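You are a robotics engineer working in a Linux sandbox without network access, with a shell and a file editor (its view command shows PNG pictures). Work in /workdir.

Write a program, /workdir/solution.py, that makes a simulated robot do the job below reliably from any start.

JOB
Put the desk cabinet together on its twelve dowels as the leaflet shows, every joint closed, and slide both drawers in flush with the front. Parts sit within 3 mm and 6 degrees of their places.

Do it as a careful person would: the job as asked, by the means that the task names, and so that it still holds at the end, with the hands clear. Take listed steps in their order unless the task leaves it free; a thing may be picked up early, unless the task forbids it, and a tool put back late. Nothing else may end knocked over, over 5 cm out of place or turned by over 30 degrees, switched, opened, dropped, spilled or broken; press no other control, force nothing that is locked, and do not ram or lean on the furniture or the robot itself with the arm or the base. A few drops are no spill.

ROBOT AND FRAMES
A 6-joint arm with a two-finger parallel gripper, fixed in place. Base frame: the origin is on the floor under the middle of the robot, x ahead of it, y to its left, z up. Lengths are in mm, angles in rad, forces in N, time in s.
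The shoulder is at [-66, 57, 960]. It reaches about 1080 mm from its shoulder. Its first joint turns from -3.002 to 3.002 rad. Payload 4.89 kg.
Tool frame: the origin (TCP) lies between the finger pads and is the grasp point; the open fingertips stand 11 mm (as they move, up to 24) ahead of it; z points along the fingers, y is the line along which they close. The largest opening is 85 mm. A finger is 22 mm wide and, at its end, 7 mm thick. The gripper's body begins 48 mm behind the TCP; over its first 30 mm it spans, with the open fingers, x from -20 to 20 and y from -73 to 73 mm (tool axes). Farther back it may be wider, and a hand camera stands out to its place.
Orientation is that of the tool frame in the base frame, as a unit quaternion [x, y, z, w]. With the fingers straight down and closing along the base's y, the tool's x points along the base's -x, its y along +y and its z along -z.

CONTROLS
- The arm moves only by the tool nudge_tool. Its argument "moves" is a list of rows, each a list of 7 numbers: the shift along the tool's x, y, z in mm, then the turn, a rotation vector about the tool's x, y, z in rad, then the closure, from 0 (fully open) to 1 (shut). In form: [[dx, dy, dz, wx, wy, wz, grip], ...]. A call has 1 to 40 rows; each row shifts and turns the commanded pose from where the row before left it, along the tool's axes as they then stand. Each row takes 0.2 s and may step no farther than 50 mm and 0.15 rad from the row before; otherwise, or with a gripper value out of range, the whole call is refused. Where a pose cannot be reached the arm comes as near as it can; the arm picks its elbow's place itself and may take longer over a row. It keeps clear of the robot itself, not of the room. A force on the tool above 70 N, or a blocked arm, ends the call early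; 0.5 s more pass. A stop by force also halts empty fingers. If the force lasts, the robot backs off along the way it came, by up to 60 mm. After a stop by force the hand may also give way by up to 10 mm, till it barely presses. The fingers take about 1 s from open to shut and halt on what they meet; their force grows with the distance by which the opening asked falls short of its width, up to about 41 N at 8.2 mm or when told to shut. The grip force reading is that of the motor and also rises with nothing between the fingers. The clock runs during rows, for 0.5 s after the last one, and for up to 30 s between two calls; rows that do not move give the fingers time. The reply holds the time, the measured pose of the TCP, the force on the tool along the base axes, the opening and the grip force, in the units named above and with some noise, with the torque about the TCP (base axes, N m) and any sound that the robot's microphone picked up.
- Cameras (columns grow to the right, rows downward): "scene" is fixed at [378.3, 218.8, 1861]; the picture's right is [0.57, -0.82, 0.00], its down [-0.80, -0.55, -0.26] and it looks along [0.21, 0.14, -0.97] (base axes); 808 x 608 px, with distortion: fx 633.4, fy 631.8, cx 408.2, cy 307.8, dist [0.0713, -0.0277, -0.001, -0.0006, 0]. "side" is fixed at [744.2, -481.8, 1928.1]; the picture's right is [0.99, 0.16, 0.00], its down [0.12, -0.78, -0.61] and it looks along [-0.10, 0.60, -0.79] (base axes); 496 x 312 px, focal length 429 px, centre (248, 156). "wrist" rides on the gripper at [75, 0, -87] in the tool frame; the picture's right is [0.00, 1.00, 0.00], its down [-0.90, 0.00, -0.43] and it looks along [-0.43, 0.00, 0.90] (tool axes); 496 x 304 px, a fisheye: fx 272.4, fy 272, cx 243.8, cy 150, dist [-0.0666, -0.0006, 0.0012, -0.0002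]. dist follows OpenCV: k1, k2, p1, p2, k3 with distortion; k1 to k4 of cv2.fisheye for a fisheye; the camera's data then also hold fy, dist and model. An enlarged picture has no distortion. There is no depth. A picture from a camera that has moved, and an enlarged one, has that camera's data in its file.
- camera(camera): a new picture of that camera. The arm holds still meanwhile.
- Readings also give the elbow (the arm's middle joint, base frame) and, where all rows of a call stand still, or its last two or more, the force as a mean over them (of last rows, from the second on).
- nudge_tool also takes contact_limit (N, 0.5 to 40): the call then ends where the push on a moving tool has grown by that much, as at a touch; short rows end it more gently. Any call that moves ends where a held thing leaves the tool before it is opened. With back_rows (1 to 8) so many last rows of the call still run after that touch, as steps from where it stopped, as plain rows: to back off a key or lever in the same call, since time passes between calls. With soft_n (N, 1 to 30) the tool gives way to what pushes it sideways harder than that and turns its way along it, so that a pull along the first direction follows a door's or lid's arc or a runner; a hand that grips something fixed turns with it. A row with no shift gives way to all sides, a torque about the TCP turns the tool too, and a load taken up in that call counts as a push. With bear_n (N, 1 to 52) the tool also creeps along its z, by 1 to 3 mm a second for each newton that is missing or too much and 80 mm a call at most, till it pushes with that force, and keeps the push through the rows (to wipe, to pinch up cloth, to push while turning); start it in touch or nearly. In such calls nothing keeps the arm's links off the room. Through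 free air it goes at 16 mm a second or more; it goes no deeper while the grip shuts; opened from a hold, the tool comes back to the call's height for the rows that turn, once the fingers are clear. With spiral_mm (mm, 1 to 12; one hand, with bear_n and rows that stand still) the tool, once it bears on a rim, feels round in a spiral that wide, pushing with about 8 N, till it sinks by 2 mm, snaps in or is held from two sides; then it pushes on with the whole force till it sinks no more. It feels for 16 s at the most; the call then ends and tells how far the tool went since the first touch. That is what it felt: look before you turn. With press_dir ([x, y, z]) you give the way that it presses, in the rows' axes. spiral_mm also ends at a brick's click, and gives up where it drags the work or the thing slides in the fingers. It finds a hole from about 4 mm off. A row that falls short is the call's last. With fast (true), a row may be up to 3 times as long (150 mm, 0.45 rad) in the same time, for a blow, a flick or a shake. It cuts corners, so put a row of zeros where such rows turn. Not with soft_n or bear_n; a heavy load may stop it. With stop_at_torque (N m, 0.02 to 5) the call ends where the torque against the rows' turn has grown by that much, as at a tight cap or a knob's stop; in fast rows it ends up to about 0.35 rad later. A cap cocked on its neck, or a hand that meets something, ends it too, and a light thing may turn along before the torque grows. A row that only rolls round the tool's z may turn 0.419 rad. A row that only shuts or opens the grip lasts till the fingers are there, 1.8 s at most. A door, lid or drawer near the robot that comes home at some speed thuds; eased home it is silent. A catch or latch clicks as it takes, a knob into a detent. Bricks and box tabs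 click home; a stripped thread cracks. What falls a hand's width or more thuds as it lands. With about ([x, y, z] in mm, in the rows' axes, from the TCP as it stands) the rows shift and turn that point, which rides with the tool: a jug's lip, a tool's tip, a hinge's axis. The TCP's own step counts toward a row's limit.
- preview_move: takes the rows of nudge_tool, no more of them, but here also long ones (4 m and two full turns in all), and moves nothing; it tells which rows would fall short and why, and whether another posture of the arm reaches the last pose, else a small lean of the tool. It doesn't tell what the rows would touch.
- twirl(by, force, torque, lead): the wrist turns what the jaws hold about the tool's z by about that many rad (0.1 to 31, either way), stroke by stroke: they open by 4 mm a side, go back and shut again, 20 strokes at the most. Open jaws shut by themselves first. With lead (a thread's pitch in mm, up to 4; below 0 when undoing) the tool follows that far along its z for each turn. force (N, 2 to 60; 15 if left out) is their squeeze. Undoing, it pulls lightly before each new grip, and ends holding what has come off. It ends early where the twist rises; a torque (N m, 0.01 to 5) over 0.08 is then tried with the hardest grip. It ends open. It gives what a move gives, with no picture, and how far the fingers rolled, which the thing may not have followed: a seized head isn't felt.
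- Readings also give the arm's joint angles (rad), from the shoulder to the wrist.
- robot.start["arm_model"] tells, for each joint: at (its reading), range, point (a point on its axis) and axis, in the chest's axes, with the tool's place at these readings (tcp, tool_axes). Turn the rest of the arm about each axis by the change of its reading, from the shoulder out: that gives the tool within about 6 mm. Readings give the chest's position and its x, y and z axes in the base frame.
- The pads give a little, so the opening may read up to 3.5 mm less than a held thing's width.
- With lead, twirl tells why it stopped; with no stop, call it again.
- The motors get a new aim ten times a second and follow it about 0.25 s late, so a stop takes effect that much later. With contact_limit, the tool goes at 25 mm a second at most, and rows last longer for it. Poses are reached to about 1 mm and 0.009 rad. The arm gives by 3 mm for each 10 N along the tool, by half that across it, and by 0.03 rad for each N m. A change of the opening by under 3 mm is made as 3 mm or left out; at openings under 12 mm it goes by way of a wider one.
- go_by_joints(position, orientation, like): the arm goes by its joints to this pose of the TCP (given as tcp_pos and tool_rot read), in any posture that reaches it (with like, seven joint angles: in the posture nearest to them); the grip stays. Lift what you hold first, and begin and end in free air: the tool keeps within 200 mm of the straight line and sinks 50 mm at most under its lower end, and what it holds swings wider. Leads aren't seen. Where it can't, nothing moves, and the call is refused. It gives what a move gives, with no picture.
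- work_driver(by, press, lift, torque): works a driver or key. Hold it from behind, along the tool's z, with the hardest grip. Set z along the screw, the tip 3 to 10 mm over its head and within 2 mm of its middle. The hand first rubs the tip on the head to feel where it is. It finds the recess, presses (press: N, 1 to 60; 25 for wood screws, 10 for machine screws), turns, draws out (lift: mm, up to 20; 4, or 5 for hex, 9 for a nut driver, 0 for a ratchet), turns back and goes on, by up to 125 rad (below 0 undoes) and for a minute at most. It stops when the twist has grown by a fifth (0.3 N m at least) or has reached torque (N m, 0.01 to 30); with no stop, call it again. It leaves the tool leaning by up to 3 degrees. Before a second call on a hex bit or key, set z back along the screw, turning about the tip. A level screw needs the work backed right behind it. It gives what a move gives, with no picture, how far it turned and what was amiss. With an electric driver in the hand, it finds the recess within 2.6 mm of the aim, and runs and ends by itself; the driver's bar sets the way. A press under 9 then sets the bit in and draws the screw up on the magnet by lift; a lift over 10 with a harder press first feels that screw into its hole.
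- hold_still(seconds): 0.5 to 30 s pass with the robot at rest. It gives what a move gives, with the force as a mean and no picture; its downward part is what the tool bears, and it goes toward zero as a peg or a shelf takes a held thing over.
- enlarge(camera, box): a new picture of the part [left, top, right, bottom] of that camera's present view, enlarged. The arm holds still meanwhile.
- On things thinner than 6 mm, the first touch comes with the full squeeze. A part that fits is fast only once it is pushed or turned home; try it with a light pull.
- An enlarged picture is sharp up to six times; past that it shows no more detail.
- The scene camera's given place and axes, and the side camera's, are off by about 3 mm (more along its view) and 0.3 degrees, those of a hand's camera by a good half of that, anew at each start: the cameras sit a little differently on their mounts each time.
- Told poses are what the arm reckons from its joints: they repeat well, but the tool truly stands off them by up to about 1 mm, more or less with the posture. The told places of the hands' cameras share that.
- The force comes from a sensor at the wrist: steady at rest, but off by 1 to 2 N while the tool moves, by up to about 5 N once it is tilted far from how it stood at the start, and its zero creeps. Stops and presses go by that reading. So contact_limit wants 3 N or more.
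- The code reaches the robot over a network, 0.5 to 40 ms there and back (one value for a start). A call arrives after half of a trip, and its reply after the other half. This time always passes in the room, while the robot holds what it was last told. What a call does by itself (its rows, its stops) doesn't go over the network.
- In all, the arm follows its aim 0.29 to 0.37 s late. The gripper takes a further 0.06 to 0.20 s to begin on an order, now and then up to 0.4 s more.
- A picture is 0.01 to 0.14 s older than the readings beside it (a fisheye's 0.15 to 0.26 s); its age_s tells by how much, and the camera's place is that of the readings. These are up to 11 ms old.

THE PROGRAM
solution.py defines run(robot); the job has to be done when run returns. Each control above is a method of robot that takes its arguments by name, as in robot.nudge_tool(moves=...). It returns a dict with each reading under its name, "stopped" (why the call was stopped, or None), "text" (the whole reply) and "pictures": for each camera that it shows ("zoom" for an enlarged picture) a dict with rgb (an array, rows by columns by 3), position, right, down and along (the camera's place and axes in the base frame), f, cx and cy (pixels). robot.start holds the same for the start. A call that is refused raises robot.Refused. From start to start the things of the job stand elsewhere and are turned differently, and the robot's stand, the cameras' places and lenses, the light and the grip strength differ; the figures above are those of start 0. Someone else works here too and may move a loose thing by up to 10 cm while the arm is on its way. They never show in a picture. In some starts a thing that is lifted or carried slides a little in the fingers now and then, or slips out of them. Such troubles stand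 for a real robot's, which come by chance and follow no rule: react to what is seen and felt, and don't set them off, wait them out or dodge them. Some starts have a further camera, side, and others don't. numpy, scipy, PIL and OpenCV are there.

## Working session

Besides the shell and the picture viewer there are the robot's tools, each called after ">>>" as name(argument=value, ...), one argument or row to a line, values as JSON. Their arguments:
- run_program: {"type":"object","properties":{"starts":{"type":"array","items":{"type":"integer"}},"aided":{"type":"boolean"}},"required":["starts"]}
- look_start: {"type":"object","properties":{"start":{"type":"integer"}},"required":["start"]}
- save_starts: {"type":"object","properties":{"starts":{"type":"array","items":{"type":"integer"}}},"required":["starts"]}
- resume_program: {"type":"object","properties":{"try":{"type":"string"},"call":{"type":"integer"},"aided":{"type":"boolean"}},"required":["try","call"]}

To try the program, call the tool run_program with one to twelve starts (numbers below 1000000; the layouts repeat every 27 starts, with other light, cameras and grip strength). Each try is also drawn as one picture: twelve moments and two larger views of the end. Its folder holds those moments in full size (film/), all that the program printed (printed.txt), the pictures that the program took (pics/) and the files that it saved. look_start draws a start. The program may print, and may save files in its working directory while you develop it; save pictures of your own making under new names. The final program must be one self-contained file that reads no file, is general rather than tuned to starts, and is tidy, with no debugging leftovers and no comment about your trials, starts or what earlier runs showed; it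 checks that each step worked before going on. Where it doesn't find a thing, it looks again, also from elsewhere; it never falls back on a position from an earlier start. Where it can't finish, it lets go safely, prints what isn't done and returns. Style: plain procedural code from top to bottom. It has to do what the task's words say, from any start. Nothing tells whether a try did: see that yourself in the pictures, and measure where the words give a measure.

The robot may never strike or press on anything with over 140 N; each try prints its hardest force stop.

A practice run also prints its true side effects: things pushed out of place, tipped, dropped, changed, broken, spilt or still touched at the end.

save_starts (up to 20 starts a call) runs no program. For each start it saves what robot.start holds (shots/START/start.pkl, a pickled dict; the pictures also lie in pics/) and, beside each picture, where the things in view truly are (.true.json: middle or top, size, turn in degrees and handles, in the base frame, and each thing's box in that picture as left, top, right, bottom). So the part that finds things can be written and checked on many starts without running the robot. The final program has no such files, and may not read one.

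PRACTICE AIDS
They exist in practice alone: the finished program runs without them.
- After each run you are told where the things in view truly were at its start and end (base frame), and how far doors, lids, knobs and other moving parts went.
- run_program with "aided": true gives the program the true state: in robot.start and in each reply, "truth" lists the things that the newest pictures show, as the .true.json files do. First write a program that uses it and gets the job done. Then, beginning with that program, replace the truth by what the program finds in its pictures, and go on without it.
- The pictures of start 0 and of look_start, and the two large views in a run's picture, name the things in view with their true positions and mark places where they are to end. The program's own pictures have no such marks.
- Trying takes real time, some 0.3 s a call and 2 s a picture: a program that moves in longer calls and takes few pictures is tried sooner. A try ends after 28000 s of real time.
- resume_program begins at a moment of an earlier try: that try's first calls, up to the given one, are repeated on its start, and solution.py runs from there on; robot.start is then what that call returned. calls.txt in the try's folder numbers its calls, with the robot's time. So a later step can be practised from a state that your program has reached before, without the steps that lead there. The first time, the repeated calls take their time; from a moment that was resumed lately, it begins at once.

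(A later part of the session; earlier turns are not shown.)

```bash
cd /workdir; wc -l dev/*.py; cat dev/build.py; cat dev/a_head.py
```

```text
    70 dev/a_head.py
   349 dev/b_vision.py
     9 dev/build.py
   292 dev/c_motion.py
    24 dev/col.py
   228 dev/d_world.py
    18 dev/devlib.py
    64 dev/dims.py
    19 dev/dims2.py
   249 dev/e_task.py
   337 dev/f_run.py
    19 dev/geo.py
    12 dev/hand.py
    18 dev/leaf.py
    51 dev/offplan.py
    24 dev/plan_draw.py
    19 dev/sv.py
    38 dev/t1.py
     1 dev/t2.py
    29 dev/t3.py
    49 dev/x1.py
    31 dev/x2.py
   105 dev/x3.py
    78 dev/x4.py
    76 dev/z_dbg.py
  2209 total
import sys,re
a=sys.argv[1:]
final='final' in a
files=['a_head.py','b_vision.py','c_motion.py','d_world.py']+[f for f in a if f.endswith('.py')]
if not [f for f in a if f.endswith('.py')]: files+=['e_task.py','f_run.py']
s=''.join(open('/workdir/dev/'+f).read() for f in files)
if final: s=''.join(l for l in s.splitlines(True) if not l.rstrip().endswith('#dbg'))
else: s+=open('/workdir/dev/z_dbg.py').read()
compile(s,'s','exec');open('/workdir/solution.py','w').write(s)
"""Puts the desk cabinet together in the leaflet's order and slides both drawers in.

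Every part is found by fitting the edges of its shape to pictures: the scene camera tells roughly where it is,
the wrist camera tells exactly, also how it sits in the fingers. Lengths are in mm, poses are 4 x 4 matrices.
"""
import functools
import itertools
import math

import cv2
import numpy as np
from scipy import ndimage, optimize
from scipy.spatial.transform import Rotation

# ---------------------------------------------------------------- the parts' shapes
# A shape's origin is the middle of its foot. The cabinet's x runs from left to right, its y from front to back.
# boxes have edges and a body, bulk only a body; rings are (middle, axis, radius, half that shows), rods (end, end, radius).
# holds are (place of the fingertips, closing axis, width, cost); nudges are turns that the closing fingers can give a thing.

X, Y, UP = (1, 0, 0), (0, 1, 0), (0, 0, 1)
BASE_TOP, UPRIGHT_HEIGHT, PANEL_HEIGHT, DOWEL_LENGTH, TOP_THICKNESS = 21.0, 60.0, 67.5, 32.0, 18.0
UPRIGHT_X, HOLE_Y, BAY_X, GROOVE_Y, FRONT_Y = (-108.0, 0.0, 108.0), (-40.0, 40.0), (-54.0, 54.0), 54.9, -65.0
BASE_HOLE_DEPTH, UPRIGHT_HOLE_DEPTH, GROOVE_DEPTH = 13.0, 19.0, 8.0
DRAWER_FRONT, DRAWER_BACK, KNOB = -57.5, 57.8, (0, -71.0, 28.9)


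def loop(points):
    return [(points[i - 1], points[i]) for i in range(len(points))]


def frame(x0, x1, y0, y1, z):
    return loop([(x0, y0, z), (x1, y0, z), (x1, y1, z), (x0, y1, z)])


BASE = dict(boxes=[((-117, -65, 3.5), (117, 65, BASE_TOP))],
            rings=[((x, y, BASE_TOP), UP, 5.1, 0) for x in UPRIGHT_X for y in HOLE_Y],
            lines=frame(-99, -9, 52.7, 57.1, BASE_TOP) + frame(9, 99, 52.7, 57.1, BASE_TOP), period=2 * math.pi)
UPRIGHT = dict(boxes=[((-65, -9, 0), (65, 9, UPRIGHT_HEIGHT))],
               rings=[((x, 0, UPRIGHT_HEIGHT), UP, 5.2, 0) for x in HOLE_Y], pitch=3.0, period=math.pi,
               holds=[((x, 0, 35), Y, 18, abs(x) / 60) for x in (0, -22, 22, -44, 44)],
               nudges=[(a, 0, 0) for a in (-0.22, 0.22, -0.44, 0.44)])
PANEL = dict(boxes=[((-44.3, -2.05, 0), (44.3, 2.05, PANEL_HEIGHT))], pitch=2.5, period=math.pi,
             holds=[((x, 0, z), Y, 4.1, abs(x) / 40 + (z - 45) / 30) for x in (0, -14, 14, -28, 28) for z in (45, 53)])
TOP = dict(boxes=[((-117, -65, 0), (117, 65, TOP_THICKNESS)), ((-69.5, 10.2, 18), (69.5, 21.8, 43.3)), ((-69.5, -21.8, 18), (69.5, -10.2, 43.3))],
           period=math.pi, holds=[((x, 0, z), Y, 43.6, (x / 18) ** 2 / 2 + (z - 22) / 30) for x in (0, -10, 10, -22, 22) for z in (22, 26, 30)],
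           nudges=[(0, 0, a) for a in (-0.3, 0.3, -0.6, 0.6)])
DRAWER = dict(boxes=[((-44, DRAWER_FRONT, 0), (44, -45.6, 57.7))],
              bulk=[((-44.2, -45.6, 0), (-38.2, DRAWER_BACK, 49.4)), ((38.2, -45.6, 0), (44.2, DRAWER_BACK, 49.4)),
                    ((-44.2, 51.8, 0), (44.2, DRAWER_BACK, 49.4)), ((-44.2, -45.6, 0), (44.2, DRAWER_BACK, 5)),
                    ((-6, -79, 23), (6, -57, 35))],
              lines=frame(-44.2, 44.2, -45.6, DRAWER_BACK, 49.4) + frame(-38.2, 38.2, -45.6, 51.8, 49.4)
              + frame(-44.2, 44.2, -45.6, DRAWER_BACK, 0) + [((x, DRAWER_BACK, 0), (x, DRAWER_BACK, 49.4)) for x in (-44.2, 44.2)],
              rods=[((0, -67, 28.9), (0, -77, 28.9), 8.95)],
              rings=[((0, -77.3, 28.9), (0, -1, 0), 8.95, -1), ((0, -66.5, 28.9), (0, -1, 0), 8.95, 1)], pitch=3.0, period=2 * math.pi,
              holds=[((0, -51.5, z), Y, 12, (z - 44) / 20) for z in (44, 47)] + [((0, 54.8, 30), Y, 6, 0.8)]
              + [((x, y, 29), X, 6, 0.3 + abs(y + 9) / 40) for x in (-41.2, 41.2) for y in (-9, 12, -24)])
DOWEL = dict(bulk=[((-3.4, -3.4, 1), (3.4, 3.4, 31))], rods=[((0, 0, 1.6), (0, 0, 30.4), 5.0)],
             rings=[((0, 0, DOWEL_LENGTH), UP, 3.4, 0), ((0, 0, 0), (0, 0, -1), 3.4, 0),
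                    ((0, 0, 30.4), UP, 5.0, -1), ((0, 0, 1.6), UP, 5.0, 1)], period=math.pi,
             holds=[((0, 0, z), (math.cos(k * math.pi / 8), math.sin(k * math.pi / 8), 0), 10, (z - 17) / 20) for k in range(8) for z in (17, 21)])
HOLDER = dict(boxes=[((-80, -60, 0), (80, 60, 17.5))], period=math.pi)
HOLDER_SEATS = [(x, y, 6.0) for y in (-40, 0, 40) for x in (-60, -20, 20, 60)]
RACK = dict(boxes=[((-30, -45, 0), (30, 45, 21.8))], pitch=3.0, period=math.pi,
            holds=[((0, y, 11), X, 60, 0) for y in (-39, 39)] + [((0, 0, 5), X, 60, 0)])
RACK_SEATS = [(0, -25, 6.2), (0, 25, 6.2)]
LEAFLET = dict(lines=loop([(-211, 130, 230), (-211, 0, 4), (211, 0, 4), (211, 130, 230)])[1:],
               bulk=[((-210, 1 + 13 * k, 0), (210, 250, 23 * (k + 1))) for k in range(12)], pitch=8.0, period=2 * math.pi)

EDGE_CONTRAST = 0.02
DESK_HEIGHT = 740.0    # the usual height; it only seeds the first fit, the desk itself is measured
```

```bash
cd /workdir; cat dev/b_vision.py dev/c_motion.py
```

```text
# ---------------------------------------------------------------- poses

def pose(p=(0, 0, 0), yaw=0.0, R=None):
    T = np.eye(4)
    T[:3, :3] = Rotation.from_rotvec([0, 0, yaw]).as_matrix() if R is None else R
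    T[:3, 3] = p
    return T


def step(v):
    """The pose of a shift v[:3] and a rotation vector v[3:]."""
    return pose(v[:3], R=Rotation.from_rotvec(np.array(v[3:], float)).as_matrix())


def shift(x=0.0, y=0.0, z=0.0):
    return pose((x, y, z))


def inv(T):
    return pose(-T[:3, :3].T @ T[:3, 3], R=T[:3, :3].T)


def at(T, P):
    return np.asarray(P, float) @ T[:3, :3].T + T[:3, 3]


def yaw_of(T):
    return math.atan2(T[1, 0], T[0, 0])


def turn_of(T):
    return Rotation.from_matrix(T[:3, :3]).as_rotvec()


def tilt_of(T):
    return math.acos(min(1.0, max(-1.0, T[2, 2])))


def wrap(a, period=2 * math.pi):
    return (a + period / 2) % period - period / 2


def unit(v):
    v = np.asarray(v, float)
    return v / np.maximum(np.linalg.norm(v, axis=-1, keepdims=True), 1e-9)


# ---------------------------------------------------------------- fitting a shape's edges to pictures

def project(view, P):
    Q = at(inv(view["T"]), P)
    q = Q[..., :2] / np.maximum(Q[..., 2:], 1e-3)
    if "bend" in view:
        r2 = np.minimum((q ** 2).sum(-1, keepdims=True), 1.2)
        q = q * (1 + view["bend"][0] * r2 + view["bend"][1] * r2 ** 2)
    return q * view["f"] + view["c"]


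def as_view(picture, mount=np.eye(4), hand=()):
    R = Rotation.from_matrix(np.stack([picture["right"], picture["down"], picture["along"]], 1)).as_matrix()
    view = dict(T=pose(picture["position"], R=R) @ mount, f=np.array([picture["f"], picture.get("fy", picture["f"])]),
                c=np.array([picture["cx"], picture["cy"]]), img=np.log(picture["rgb"].astype(np.float32) + 20), hand=list(hand))
    if picture.get("model") == "radial":
        view["bend"] = picture["dist"][:2]
    return view


def segment(a, b, pitch):
    a, b = np.array(a, float), np.array(b, float)
    n = max(1, int(round(np.linalg.norm(b - a) / pitch - 0.3)))
    return a + np.outer((np.arange(n) + 0.5) / n, b - a), np.tile(unit(b - a), (n, 1))


def box_edges(box):
    edges = []
    for axis in range(3):
        for i in (0, 1):
            for j in (0, 1):
                a = np.zeros(3)
                a[(axis + 1) % 3], a[(axis + 2) % 3] = box[i][(axis + 1) % 3], box[j][(axis + 2) % 3]
                b = a.copy()
                a[axis], b[axis] = box[0][axis], box[1][axis]
                edges.append((a, b))
    return edges


def joined(members):
    """One shape made of several, given as (shape, its pose in the whole)."""
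    return dict(members=list(members), period=2 * math.pi)


def outline(shape, eye):
    """Points on a shape's edges and the edges' directions, for an eye given in the shape's frame."""
    if "members" in shape:
        found = [(outline(member, at(inv(T), eye)), T) for member, T in shape["members"]]
        return np.concatenate([at(T, P) for (P, _), T in found]), np.concatenate([D @ T[:3, :3].T for (_, D), T in found])
    pitch = shape.get("pitch", 4.0)
    lines = list(shape.get("lines", []))
    rings = list(shape.get("rings", []))
    for box in shape.get("boxes", []):
        lines += box_edges(box)
    found = []
    for a, b, radius in shape.get("rods", []):
        a, b = np.array(a, float), np.array(b, float)
        axis = unit(b - a)
        out = eye - a - axis * ((eye - a) @ axis)
        far = np.linalg.norm(out)
        if far > 2 * radius:
            k = radius / far
            for side in (-1, 1):
                rim = radius * (k * out / far + side * math.sqrt(1 - k * k) * np.cross(axis, out / far))
                found.append(segment(a + rim, b + rim, 1.5))
    for centre, axis, radius, half in rings:
        axis = np.array(axis, float)
        u = np.roll(np.abs(axis), 1)
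        angle = np.arange(20)[:, None] * math.pi / 10
        spoke = np.cos(angle) * u + np.sin(angle) * np.cross(axis, u)
        facing = spoke @ unit(eye - np.array(centre))
        keep = facing * half > 0.03 if half else np.full(20, (eye - np.array(centre)) @ axis > 0)
        found.append(((centre + radius * spoke)[keep], np.cross(axis, spoke)[keep]))
    found += [segment(a, b, pitch) for a, b in lines]
    return np.concatenate([f[0] for f in found]), np.concatenate([f[1] for f in found])


def solids(shape, T, grow=0.0):
    """A shape's body as a list of (pose, low corner, high corner)."""
    if "members" in shape:
        return [body for member, place in shape["members"] for body in solids(member, T @ place, grow)]
    return [(T, np.array(lo) - grow, np.array(hi) + grow) for lo, hi in shape.get("boxes", []) + shape.get("bulk", [])]


def hidden(eye, P, bodies):
    behind = np.zeros(len(P), bool)
    for T, lo, hi in bodies:
        back = inv(T)
        e = at(back, eye)
        d = at(back, P) - e
        d[np.abs(d) < 1e-9] = 1e-9
        t0, t1 = (lo - e) / d, (hi - e) / d
        enter, leave = np.minimum(t0, t1).max(1), np.maximum(t0, t1).min(1)
        behind |= (enter < leave) & (enter < 1) & (leave > 0)
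    return behind


def edge_profiles(view, shape, T, others, reach):
    """For each visible edge point: how much the picture looks like an edge, along the edge's normal."""
    eye = view["T"][:3, 3]
    P, D = outline(shape, at(inv(T), eye))
    W = at(T, P)
    uv = project(view, W)
    size = np.array(view["img"].shape[1::-1])
    along = project(view, at(T, P + D)) - uv
    scale = view["f"][0] / np.linalg.norm(W - eye, axis=1)
    keep = (uv > 4).all(1) & (uv < size - 5).all(1) & (np.linalg.norm(along, axis=1) > 0.3 * scale)
    keep &= at(inv(view["T"]), W)[:, 2] > 20
    keep[keep] = ~hidden(eye, W[keep], solids(shape, T, -0.08) + list(others) + view["hand"])
    if keep.sum() < 3:
        return None
    P, uv, along = P[keep], uv[keep], unit(along[keep])
    normal = along[:, ::-1] * [1, -1]
    n = int(min(90, reach * np.median(scale[keep]))) + 6
    s = np.arange(-n, n + 1)
    colour = 0
    for k in (-2, -1, 0, 1, 2):
        q = (uv[:, None] + s[None, :, None] * normal[:, None] + k * along[:, None]).astype(np.float32)
        colour = colour + cv2.remap(view["img"], q[..., 0], q[..., 1], cv2.INTER_LINEAR, borderMode=cv2.BORDER_REPLICATE) / 5
    slope = ndimage.gaussian_filter1d(colour, 1.0, axis=1, order=1, mode="nearest")
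    tint = slope - slope.mean(2, keepdims=True)
    g = np.sqrt(slope.mean(2) ** 2 + 4 * (tint ** 2).sum(2))
    left, right = np.roll(g, 1, 1), np.roll(g, -1, 1)
    peak = (g >= left) & (g > right)
    peak[:, [0, -1]] = False
    where = s + np.clip(0.5 * (left - right) / np.minimum(left - 2 * g + right, -1e-9), -0.5, 0.5)
    strength = np.where(peak, g ** 2 / (g ** 2 + EDGE_CONTRAST ** 2), 0)
    return dict(view=view, P=P, uv=uv, normal=normal, where=where, strength=strength, n=n, scale=np.median(scale[keep]))


def offsets(prof, T):
    return ((project(prof["view"], at(T, prof["P"])) - prof["uv"]) * prof["normal"]).sum(1)


def jacobian(prof, T):
    d = offsets(prof, T)
    return d, np.stack([(offsets(prof, T @ step(np.eye(6)[k] * h)) - d) / h for k, h in enumerate([0.1] * 3 + [1e-3] * 3)], 1)


def nearest_edge(prof, d, width):
    vote = prof["strength"] * np.exp(-0.5 * ((prof["where"] - d[:, None]) / width) ** 2)
    best = vote.argmax(1)
    rows = np.arange(len(d))
    return prof["where"][rows, best], vote[rows, best]


def search(views, shape, T, span, others):
    """The best pose on a grid round T; span gives the half range along and about each of the shape's axes."""
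    span = np.array(span, float)
    arm = np.abs(outline(shape, at(inv(T), views[0]["T"][:3, 3]))[0]).max()
    extent = span * np.repeat([1.0, arm], 3)
    profs = [p for p in (edge_profiles(v, shape, T, others, np.linalg.norm(extent)) for v in views) if p]
    if not profs:
        return T
    cell = max(extent.max() / 12, 1.5 / min(p["scale"] for p in profs))
    while np.prod(2 * np.ceil(extent / cell) + 1) > 12000:
        cell *= 1.1
    axes = [np.linspace(-s, s, 2 * int(np.ceil(e / cell)) + 1) for s, e in zip(span, extent)]
    grid = np.stack(np.meshgrid(*axes, indexing="ij"), -1).reshape(-1, 6).astype(np.float32)
    total = 0
    for p in profs:
        width = max(1.0, 0.6 * cell * p["scale"])
        soft = p["strength"].copy()
        for k in range(1, int(2 * width) + 1):
            near = p["strength"] * math.exp(-0.5 * (k / width) ** 2)
            soft[:, k:] = np.maximum(soft[:, k:], near[:, :-k])
            soft[:, :-k] = np.maximum(soft[:, :-k], near[:, k:])
        J = jacobian(p, T)[1].astype(np.float32)
        for i in range(len(J)):
            total = total + soft[i][np.clip((grid @ J[i] + p["n"] + 0.5).astype(int), 0, 2 * p["n"])]
    total = total * (1 - 0.01 * ((grid / np.maximum(span, 1e-6)) ** 2).sum(1))
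    return T @ step(grid[np.argmax(total)].astype(float))


def fit(views, shape, T, slack, span=None, others=()):
    """Fits a shape's pose to the pictures' edges. slack: how far it may go along and about each of its axes.

    Gives the pose, the share of its visible edges that the pictures show, and the matched edge points."""
    if span is not None:
        span = np.array(span, float)
        T = search(views, shape, T, span, others)
        if span[:3].max() > 6:
            T = search(views, shape, T, span / 4, others)
    slack = np.array(slack, float)
    gone = np.zeros(6)
    for widths in ((3.0, 2.5, 2.0), (1.5, 1.2, 1.0, 1.0)):
        profs = [p for p in (edge_profiles(v, shape, T, others, 2.0) for v in views) if p]
        if not profs:
            return T, 0.0, []
        for width in widths:
            H, b = np.eye(6), -gone
            for p in profs:
                d, J = jacobian(p, T)
                where, vote = nearest_edge(p, d, width)
                J = J * slack
                H = H + J.T @ (J * vote[:, None])
                b = b + J.T @ (vote * (where - d))
            move = np.linalg.solve(H, b)
            gone = gone + move
            T = T @ step(move * slack)
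    matches = []
    for p in profs:
        where, vote = nearest_edge(p, offsets(p, T), 1.2)
        matches.append(dict(p, uv=p["uv"] + where[:, None] * p["normal"], vote=vote))
    return T, float(np.concatenate([m["vote"] for m in matches]).mean()), matches


def fit_along(axes, views, shape, T, slack, span=None, others=()):
    """As fit, with slack and span told in the frame axes. Gives the pose and its score."""
    seat = inv(axes) @ T
    axes, score, _ = fit(views, joined([(shape, seat)]), axes, slack, span, others)
    return axes @ seat, score


# ---------------------------------------------------------------- searching the whole desk in a scene picture

CELL = 2.5


def desk_map(view, height):
    """The desk seen from above: a grid of places within the arm's reach, and which of them lie on the green top."""
    x, y = np.meshgrid(np.arange(100, 1400, CELL), np.arange(-600, 1100, CELL))
    chart = dict(view=view, x=x, y=y, height=height, layers={})
    flat, inside = from_above(chart, 0)
    flat = cv2.GaussianBlur(flat, (0, 0), 1.5)
    green = flat[..., 1] - (flat[..., 0] + flat[..., 2]) / 2
    limit = 0.35 * np.percentile(green[inside], 88) + 0.65 * np.percentile(green[inside], 20)
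    top = ndimage.binary_opening((green > limit) & inside, iterations=3)
    labels = ndimage.label(top)[0]
    top = labels == np.argmax(np.bincount(labels.ravel())[1:]) + 1
    hull = cv2.convexHull(np.argwhere(top)[:, ::-1].astype(np.int32))
    chart["desk"] = cv2.fillConvexPoly(np.zeros(x.shape, np.uint8), hull, 1) > 0
    return chart


def from_above(chart, z):
    uv = project(chart["view"], np.stack([chart["x"], chart["y"], np.full_like(chart["x"], chart["height"] + z)], -1)).astype(np.float32)
    inside = (uv > 5).all(2) & (uv < np.array(chart["view"]["img"].shape[1::-1]) - 6).all(2)
    return cv2.remap(chart["view"]["img"], uv[..., 0], uv[..., 1], cv2.INTER_LINEAR, borderMode=cv2.BORDER_REPLICATE), inside


def edge_layer(chart, z, direction):
    """How much each place of the map looks like a level edge at height z that runs in this direction (in 15 degree steps)."""
    if z not in chart["layers"]:
        flat, inside = from_above(chart, z)
        flat = cv2.GaussianBlur(flat, (0, 0), 0.6)
        grey = flat.mean(2, keepdims=True)
        flat = np.concatenate([grey, 2 * (flat - grey)], 2)
        gx, gy = cv2.Scharr(flat, cv2.CV_32F, 1, 0) / 32, cv2.Scharr(flat, cv2.CV_32F, 0, 1) / 32
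        xx, yy, xy = (gx * gx).sum(2), (gy * gy).sum(2), (gx * gy).sum(2)
        chart["layers"][z] = dict(c=(yy - xx) / (xx + yy + 1e-9), s=-2 * xy / (xx + yy + 1e-9), g=inside * (xx + yy) / (xx + yy + 0.07 ** 2))
    layer = chart["layers"][z]
    if direction not in layer:
        a = direction * math.pi / 6
        along = np.maximum(layer["c"] * math.cos(a) + layer["s"] * math.sin(a), 0) ** 3 * layer["g"]
        along = (cv2.dilate(along, np.ones((3, 3), np.uint8)) + along) / 2
        layer[direction] = np.pad((along * 255).astype(np.uint8), 160)
    return layer[direction]


def corners(bodies):
    return np.concatenate([at(T, [(x, y, z) for x in (lo[0], hi[0]) for y in (lo[1], hi[1]) for z in (lo[2], hi[2])]) for T, lo, hi in bodies])


def cells_of(chart, P):
    return np.round((P[..., :2] - [chart["x"][0, 0], chart["y"][0, 0]]) / CELL).astype(np.int32)


def covered(chart, bodies):
    mask = np.zeros(chart["x"].shape, np.uint8)
    for body in bodies:
        cv2.fillConvexPoly(mask, cv2.convexHull(cells_of(chart, corners([body]))), 1)
    return mask > 0


def candidates(chart, shape, taken, count):
    """The places and turns at which the shape's level edges, seen from above, match the map best."""
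    eye = np.array([0.3, 0.2, 3000.0])
    P, D = outline(shape, eye)
    keep = (np.abs(D[:, 2]) < 0.9) & ~hidden(eye, P, solids(shape, np.eye(4), -0.02))
    P, D = P[keep], D[keep]
    pick = np.random.default_rng(0).permutation(len(P))[:110]
    P, D = P[pick], D[pick]
    free = chart["desk"] & ~covered(chart, taken)
    rows, cols = free.shape
    best, best_yaw = np.zeros(free.shape, np.uint16), np.zeros(free.shape, np.float32)
    yaws = np.arange(0, shape["period"], np.clip(7.0 / np.abs(P[:, :2]).max(), 0.04, 0.15))
    for yaw in yaws:
        cells = np.round(at(pose(yaw=yaw), P)[:, :2] / CELL).astype(int) + 160
        directions = np.round((np.arctan2(D[:, 1], D[:, 0]) + yaw) * 12 / math.pi).astype(int) % 12
        total = np.zeros(free.shape, np.uint16)
        for (i, j), z, direction in zip(cells, np.round(P[:, 2] / 7) * 7, directions):
            total += edge_layer(chart, z, direction)[j:j + rows, i:i + cols]
        best_yaw[total > best] = yaw
        best = np.maximum(best, total)
    best = best * free
    found = []
    for _ in range(count):
        j, i = np.unravel_index(np.argmax(best), best.shape)
        found.append((pose((chart["x"][j, i], chart["y"][j, i], chart["height"]), best_yaw[j, i]), best[j, i] / 255 / len(P)))
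        best[max(0, j - 8):j + 9, max(0, i - 8):i + 9] = 0
    return found


# ---------------------------------------------------------------- the arm

S = {}          # the robot, its last readings, the commanded pose, the calibration and the things on the desk
FULL_OPENING = 85.3
SHUT = -1.0     # an opening that stands for the hardest grip
ROLL_LIMIT = 3.0


class Trouble(Exception):
    """A step did not work out; its text tells what was seen or felt."""


def learn_arm(start):
    model = start["arm_model"]
    point, axis = np.array(model["point"]) + start["chest position"], np.array(model["axis"])
    tcp = np.array(model["tcp"]) + start["chest position"]
    side = axis[1]
    offset = (point[6] - point[5]) @ -axis[5]
    wrist = point[5] - axis[5] * offset
    links = [np.linalg.norm(np.cross(point[b] - point[a], side)) for a, b in ((1, 3), (3, 4))]
    S.update(shoulder=point[0], upper=links[0], fore=links[1], sideways=(wrist - point[0]) @ side, wrist=offset,
             hand=np.linalg.norm(tcp - wrist), reach=sum(links) - 3)


def posture(T):
    """The arm's coordinates for a tool pose: swing, the wrist's place in the arm's plane (out, up), pitch, lean, roll."""
    z = T[:3, 2]
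    W = T[:3, 3] - S["hand"] * z - S["shoulder"]
    swing = math.atan2(W[1], W[0]) - math.asin(min(1.0, S["sideways"] / math.hypot(W[0], W[1])))
    out, side = np.array([math.cos(swing), math.sin(swing), 0]), np.array([-math.sin(swing), math.cos(swing), 0])
    e = unit(np.cross(z, side))
    V = W - S["wrist"] * e
    return np.array([swing, V @ out, V[2], math.atan2(e[2], e @ out), math.asin(z @ side),
                     math.atan2(np.cross(T[:3, 0], e) @ z, -e @ T[:3, 0])])


def tool_at(q):
    out, side = np.array([math.cos(q[0]), math.sin(q[0]), 0]), np.array([-math.sin(q[0]), math.cos(q[0]), 0])
    e = math.cos(q[3]) * out + math.sin(q[3]) * np.array(UP)
    z = math.sin(q[4]) * side + math.cos(q[4]) * np.cross(side, e)
    x = -math.cos(q[5]) * e - math.sin(q[5]) * np.cross(z, e)
    p = S["shoulder"] + q[1] * out + [0, 0, q[2]] + S["sideways"] * side + S["wrist"] * e + S["hand"] * z
    return pose(p, R=np.stack([x, np.cross(z, x), z], 1))


def reachable(T, spare=0.0):
    q = posture(T)
    return 250 < math.hypot(q[1], q[2]) < S["reach"] - spare and abs(q[5]) < ROLL_LIMIT - spare / 200 and abs(q[4]) < 1.15


def outward(p):
    return unit((np.asarray(p) - S["shoulder"]) * [1, 1, 0])


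def distance(p):
    return float(np.linalg.norm((np.asarray(p) - S["shoulder"])[:2]))


def bearing(p):
    return math.atan2(*outward(p)[1::-1])


def pointing_down(p, yaw, lean=0.0):
    """The tool at p with its camera on the side opposite to yaw; lean tips the fingers towards yaw."""
    return pose(p, yaw) @ pose(R=np.diag([-1.0, 1.0, -1.0])) @ step([0, 0, 0, 0, -lean, 0])


def raised(T, by):
    return shift(z=by) @ T


def fingertip(opening):
    return math.sqrt(57 ** 2 - (opening / 2 - 6) ** 2) - 33


def hand_boxes(opening):
    tip, w = fingertip(opening), opening / 2
    boxes = [((-19, -42, -98), (19, 42, -48)), ((-38, -38, -190), (38, 38, -96)), ((-56, -18, -125), (-33, 18, -81))]
    for x, y0, y1, z0, z1 in [(11, w, w + 7, tip - 38, tip), (7.5, w, w + 13.5, tip - 41, tip - 5), (15, w, w + 33, tip - 55, tip - 37),
                              (19, min(w, 8) + w / 2, 56 + w / 2, -92, tip - 55)]:
        boxes += [((-x, y0, z0), (x, y1, z1)), ((-x, -y1, z0), (x, -y0, z1))]
    return boxes


def surface(boxes, pitch):
    points = []
    for lo, hi in boxes:
        axes = [np.linspace(a, b, int(math.ceil((b - a) / pitch)) + 1) for a, b in zip(lo, hi)]
        grid = np.stack(np.meshgrid(*axes, indexing="ij"), -1).reshape(-1, 3)
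        points.append(grid[((grid == lo) | (grid == hi)).any(1)])
    return np.concatenate(points)


def gap(points, bodies, radius=0.0):
    """The least distance between the points (or balls) and the bodies."""
    least = 1e3
    low, high = points.min(0), points.max(0)
    for T, lo, hi in bodies:
        middle, half = (lo + hi) / 2, (hi - lo) / 2
        centre = at(T, middle)
        if np.linalg.norm(np.maximum(0, np.maximum(low - centre, centre - high))) - np.linalg.norm(half) - np.max(radius) < min(least, 40):
            d = np.abs((points - centre) @ T[:3, :3]) - half
            least = min(least, (np.linalg.norm(np.maximum(d, 0), axis=1) + np.minimum(d.max(1), 0) - radius).min())
    return least


def arm_balls(T):
    q = posture(T)
    out, side = np.array([math.cos(q[0]), math.sin(q[0]), 0]), np.array([-math.sin(q[0]), math.cos(q[0]), 0])
    far = min(math.hypot(q[1], q[2]), S["reach"])
    rise = math.atan2(q[2], q[1]) + math.acos(np.clip((far ** 2 + S["upper"] ** 2 - S["fore"] ** 2) / (2 * far * S["upper"]), -1, 1))
    elbow = S["shoulder"] + S["upper"] * (math.cos(rise) * out + math.sin(rise) * np.array(UP))
    V = S["shoulder"] + q[1] * out + [0, 0, q[2]]
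    W = T[:3, 3] - S["hand"] * T[:3, 2]
    chain = [elbow, V, V - 25 * side, V + S["sideways"] * side, W, W + 60 * T[:3, 2]]
    return np.concatenate([np.linspace(a, b, 8) for a, b in zip(chain, chain[1:])])


@functools.cache
def skin(opening):
    """Points on the hand and its camera."""
    boxes = hand_boxes(opening)
    return np.concatenate([surface(boxes[3:7], 4), surface(boxes[:3] + boxes[7:] + [((36, -18, -130), (99, 18, -81))], 9)])


def hand_gap(T, opening, bodies):
    """How far the hand and the wrist keep from the bodies."""
    return min(gap(at(T, skin(round(opening))), bodies), gap(arm_balls(T), bodies, 62.0))


def note(reply):
    S.update(reply=reply, tool=pose(reply["tcp_pos"], R=Rotation.from_quat(reply["tool_rot"]).as_matrix()),
             force=np.array(reply["contact_force"], float), opening=reply["gripper_width"])
    return reply


def rows_along(poses, stride):
    """Rows from the commanded pose through the poses. Each is rounded as the arm would, and the next makes up for it."""
    rows, here = [], S["aim"]
    closure = 1.0 if S["grip"] == SHUT else round(1 - S["grip"] / FULL_OPENING, 3)
    for goal in poses:
        origin, change = here, inv(here) @ goal
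        turn = turn_of(change)
        n = max(1, math.ceil(max(np.linalg.norm(change[:3, 3]) / stride, np.linalg.norm(turn) / (0.003 * stride)) - 0.02))
        for k in range(1, n + 1):
            part = inv(here) @ origin @ step(np.r_[change[:3, 3], turn] * k / n)
            row = np.r_[np.round(part[:3, 3], 1), np.round(turn_of(part), 4)]
            here = here @ step(row)
            rows.append(([float(v) for v in row] + [closure], here))
    return rows


def move(poses, stride=45.0, rest=0, **options):
    """Moves through the poses by at most stride mm a row, then rests for some rows. Tells whether it got there.

    Only a move with options may be stopped on the way; any other stop is trouble."""
    rows = rows_along(poses, stride)
    rows += [([0.0] * 6 + rows[-1][0][6:], rows[-1][1])] * rest
    for first in range(0, len(rows), 40):
        batch = rows[first:first + 40]
        reply = note(S["robot"].nudge_tool(moves=[row for row, _ in batch], **options))
        S["aim"] = batch[-1][1]
        dbg_move(reply, options) #dbg
        if reply["stopped"] or "bear_n" in options or "out of reach" in reply["text"]:
            S.update(aim=S["tool"], adrift=True)
        if reply["stopped"] and (not options or "left the tool" in reply["stopped"]):
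            raise Trouble("the arm " + reply["stopped"])
        if reply["stopped"]:
            return False
    return True


def touch(goal, limit=4.0, stride=2.5):
    """Goes slowly and straight towards the goal until the tool meets something. Tells whether it did."""
    start = S["aim"][:3, 3]
    if move([goal], stride, contact_limit=limit):
        return False
    way = unit(goal[:3, 3] - start)
    S["aim"] = pose(start + way * ((S["tool"][:3, 3] - start) @ way), R=goal[:3, :3])
    return True


def press(force, floor, stride=11.0):
    """Pushes straight down with up to that force until the tool is at the height floor, then eases off.

    The arm gives way under the load, outwards and by pitching; the aim leads by as much."""
    start, tare, aside = S["aim"], S["force"], np.zeros(3)
    out = outward(start[:3, 3])
    for _ in range(10):
        push, level = S["force"] - tare, S["tool"][2, 3]
        load = max(0.0, level - S["aim"][2, 3] + min(0.5 * (force - push[2]), stride))
        aside += 0.1 * push * [1, 1, 0]
        lead = Rotation.from_rotvec(0.0009 * load * np.cross(UP, out)).as_matrix()
        move([pose(np.r_[start[:2, 3], level - load] + aside - 0.13 * load * out, R=lead @ start[:3, :3])], stride / 4, rest=2)
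        dbg("       press", round(S["tool"][2, 3] - floor, 2), S["force"] - tare) #dbg
        if S["tool"][2, 3] < floor or (S["force"][2] - tare[2] > force - 4 and level - S["tool"][2, 3] < 0.2):
            break
    move([raised(start, S["tool"][2, 3] - start[2, 3])], 10)


def set_grip(opening, rest=0):
    S["grip"] = opening
    move([S["aim"]], rest=rest)


def anchor(T):
    """Commands the pose outright, so that the commanded pose is known again after a stop. T is where the tool is, in free air."""
    try:
        note(S["robot"].go_by_joints(position=[float(v) for v in T[:3, 3]], like=S["reply"]["joint angles"],
                                     orientation=[float(v) for v in Rotation.from_matrix(T[:3, :3]).as_quat()]))
        S.update(aim=T, adrift=False)
    except S["robot"].Refused:
        dbg("anchor refused") #dbg
        S["aim"] = S["tool"]


def within_reach(q):
    q = q.copy()
    q[1] = min(q[1], math.sqrt((S["reach"] - 0.5) ** 2 - q[2] ** 2))
    return q


def route(start, goal, height, radius):
    """Poses from start to goal: up to the height, round within the radius, and down. Gives the three legs."""
    ends = [posture(start), posture(goal)]
    near = abs(ends[0][0] - ends[1][0]) < 0.12 and abs(ends[0][5] - ends[1][5]) < 0.5
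    stations = []
    for T, q in zip((start, goal), ends):
        above = within_reach(q + [0, 0, max(0.0, height - T[2, 3]), 0, 0, 0])
        inward = 0.0 if near else max(0.0, distance(tool_at(above)[:3, 3]) - radius)
        stations.append([q, above, above - [0, inward, 0, 0, 0, 0]])
    stations = stations[0] + stations[1][::-1]
    legs = []
    for k, (a, b) in enumerate(zip(stations, stations[1:])):
        n = math.ceil(np.max(np.abs(b - a) / [0.045, 40, 40, 0.09, 0.09, 0.125]) - 0.02)
        legs.append([])
        for i in range(1, n + 1):
            q = a + (b - a) * i / n
            if k in (0, 4):
                q[1] = max(a[1], b[1])
            if k == 2:
                q[2] += max(0.0, height - tool_at(q)[2, 3])
            legs[k].append(tool_at(within_reach(q)))
    return legs[0], legs[1] + legs[2] + legs[3], legs[4] + [goal]


# ---------------------------------------------------------------- taking pictures

def wrist_view(points):
    """An enlarged wrist picture that holds the points."""
    lens = S["lens"]
    Q = at(inv(S["tool"] @ S["eye"]), points)
    q = np.clip(Q[:, :2] / np.maximum(Q[:, 2:], 10), [-0.95, -0.95], [0.95, 0.62])
    middle, half = (q.min(0) + q.max(0)) / 2, max(0.152, (q.max(0) - q.min(0)).max() / 2 + 0.02)
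    middle[1] = np.clip(middle[1], -0.55, 0.5)
    ends = middle + [[-half, 0], [half, 0]]
    r = np.linalg.norm(ends, axis=1, keepdims=True) + 1e-9
    angle = np.arctan(r)
    uv = ends / r * angle * (1 + lens["dist"][0] * angle ** 2) * lens["f"] + [lens["cx"], lens["cy"]]
    height, width = lens["rgb"].shape[:2]
    box = np.clip([uv[0, 0], uv[:, 1].min() - 5, uv[1, 0], uv[:, 1].max() + 5], 0, [width, height] * 2)
    picture = S["robot"].enlarge(camera="wrist", box=[int(round(v)) for v in box])["pictures"]["zoom"]
    view = as_view(picture, S["mount"])
    view["tool"] = view["T"] @ inv(S["mount"]) @ inv(S["eye"])
    view["hand"] = solids(dict(boxes=hand_boxes(S["opening"])), view["tool"], 1.0)
    view["rgb"] = picture["rgb"] #dbg
    return view


def scene_view(points=None):
    """The scene camera's picture, or an enlarged part of it that holds the points."""
    if points is None:
        picture = S["robot"].camera(camera="scene")["pictures"]["scene"]
    else:
        uv = project(S["overview"], points)
        middle, half = (uv.min(0) + uv.max(0)) / 2, np.maximum((uv.max(0) - uv.min(0)) / 2 + 6, [68, 51])
        height, width = S["overview"]["img"].shape[:2]
        box = np.clip(np.r_[middle - half, middle + half], [0, 0, 20, 20], [width - 20, height - 20, width, height])
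        picture = S["robot"].enlarge(camera="scene", box=[int(v) for v in box])["pictures"]["zoom"]
    view = as_view(picture)
    view["T"] = S["scene_error"] @ view["T"]
    view["rgb"] = picture["rgb"] #dbg
    return view


def viewpoint(point, yaw, lean, far):
    """The tool pose from which the wrist camera sees the point well ahead of the fingers, from that far."""
    T = pointing_down((0, 0, 0), yaw, lean)
    T[:3, 3] = point - at(T, S["eye"][:3, 3] + far * np.array([-0.28, 0, 0.96]))
    return tool_at(within_reach(posture(T)))
```

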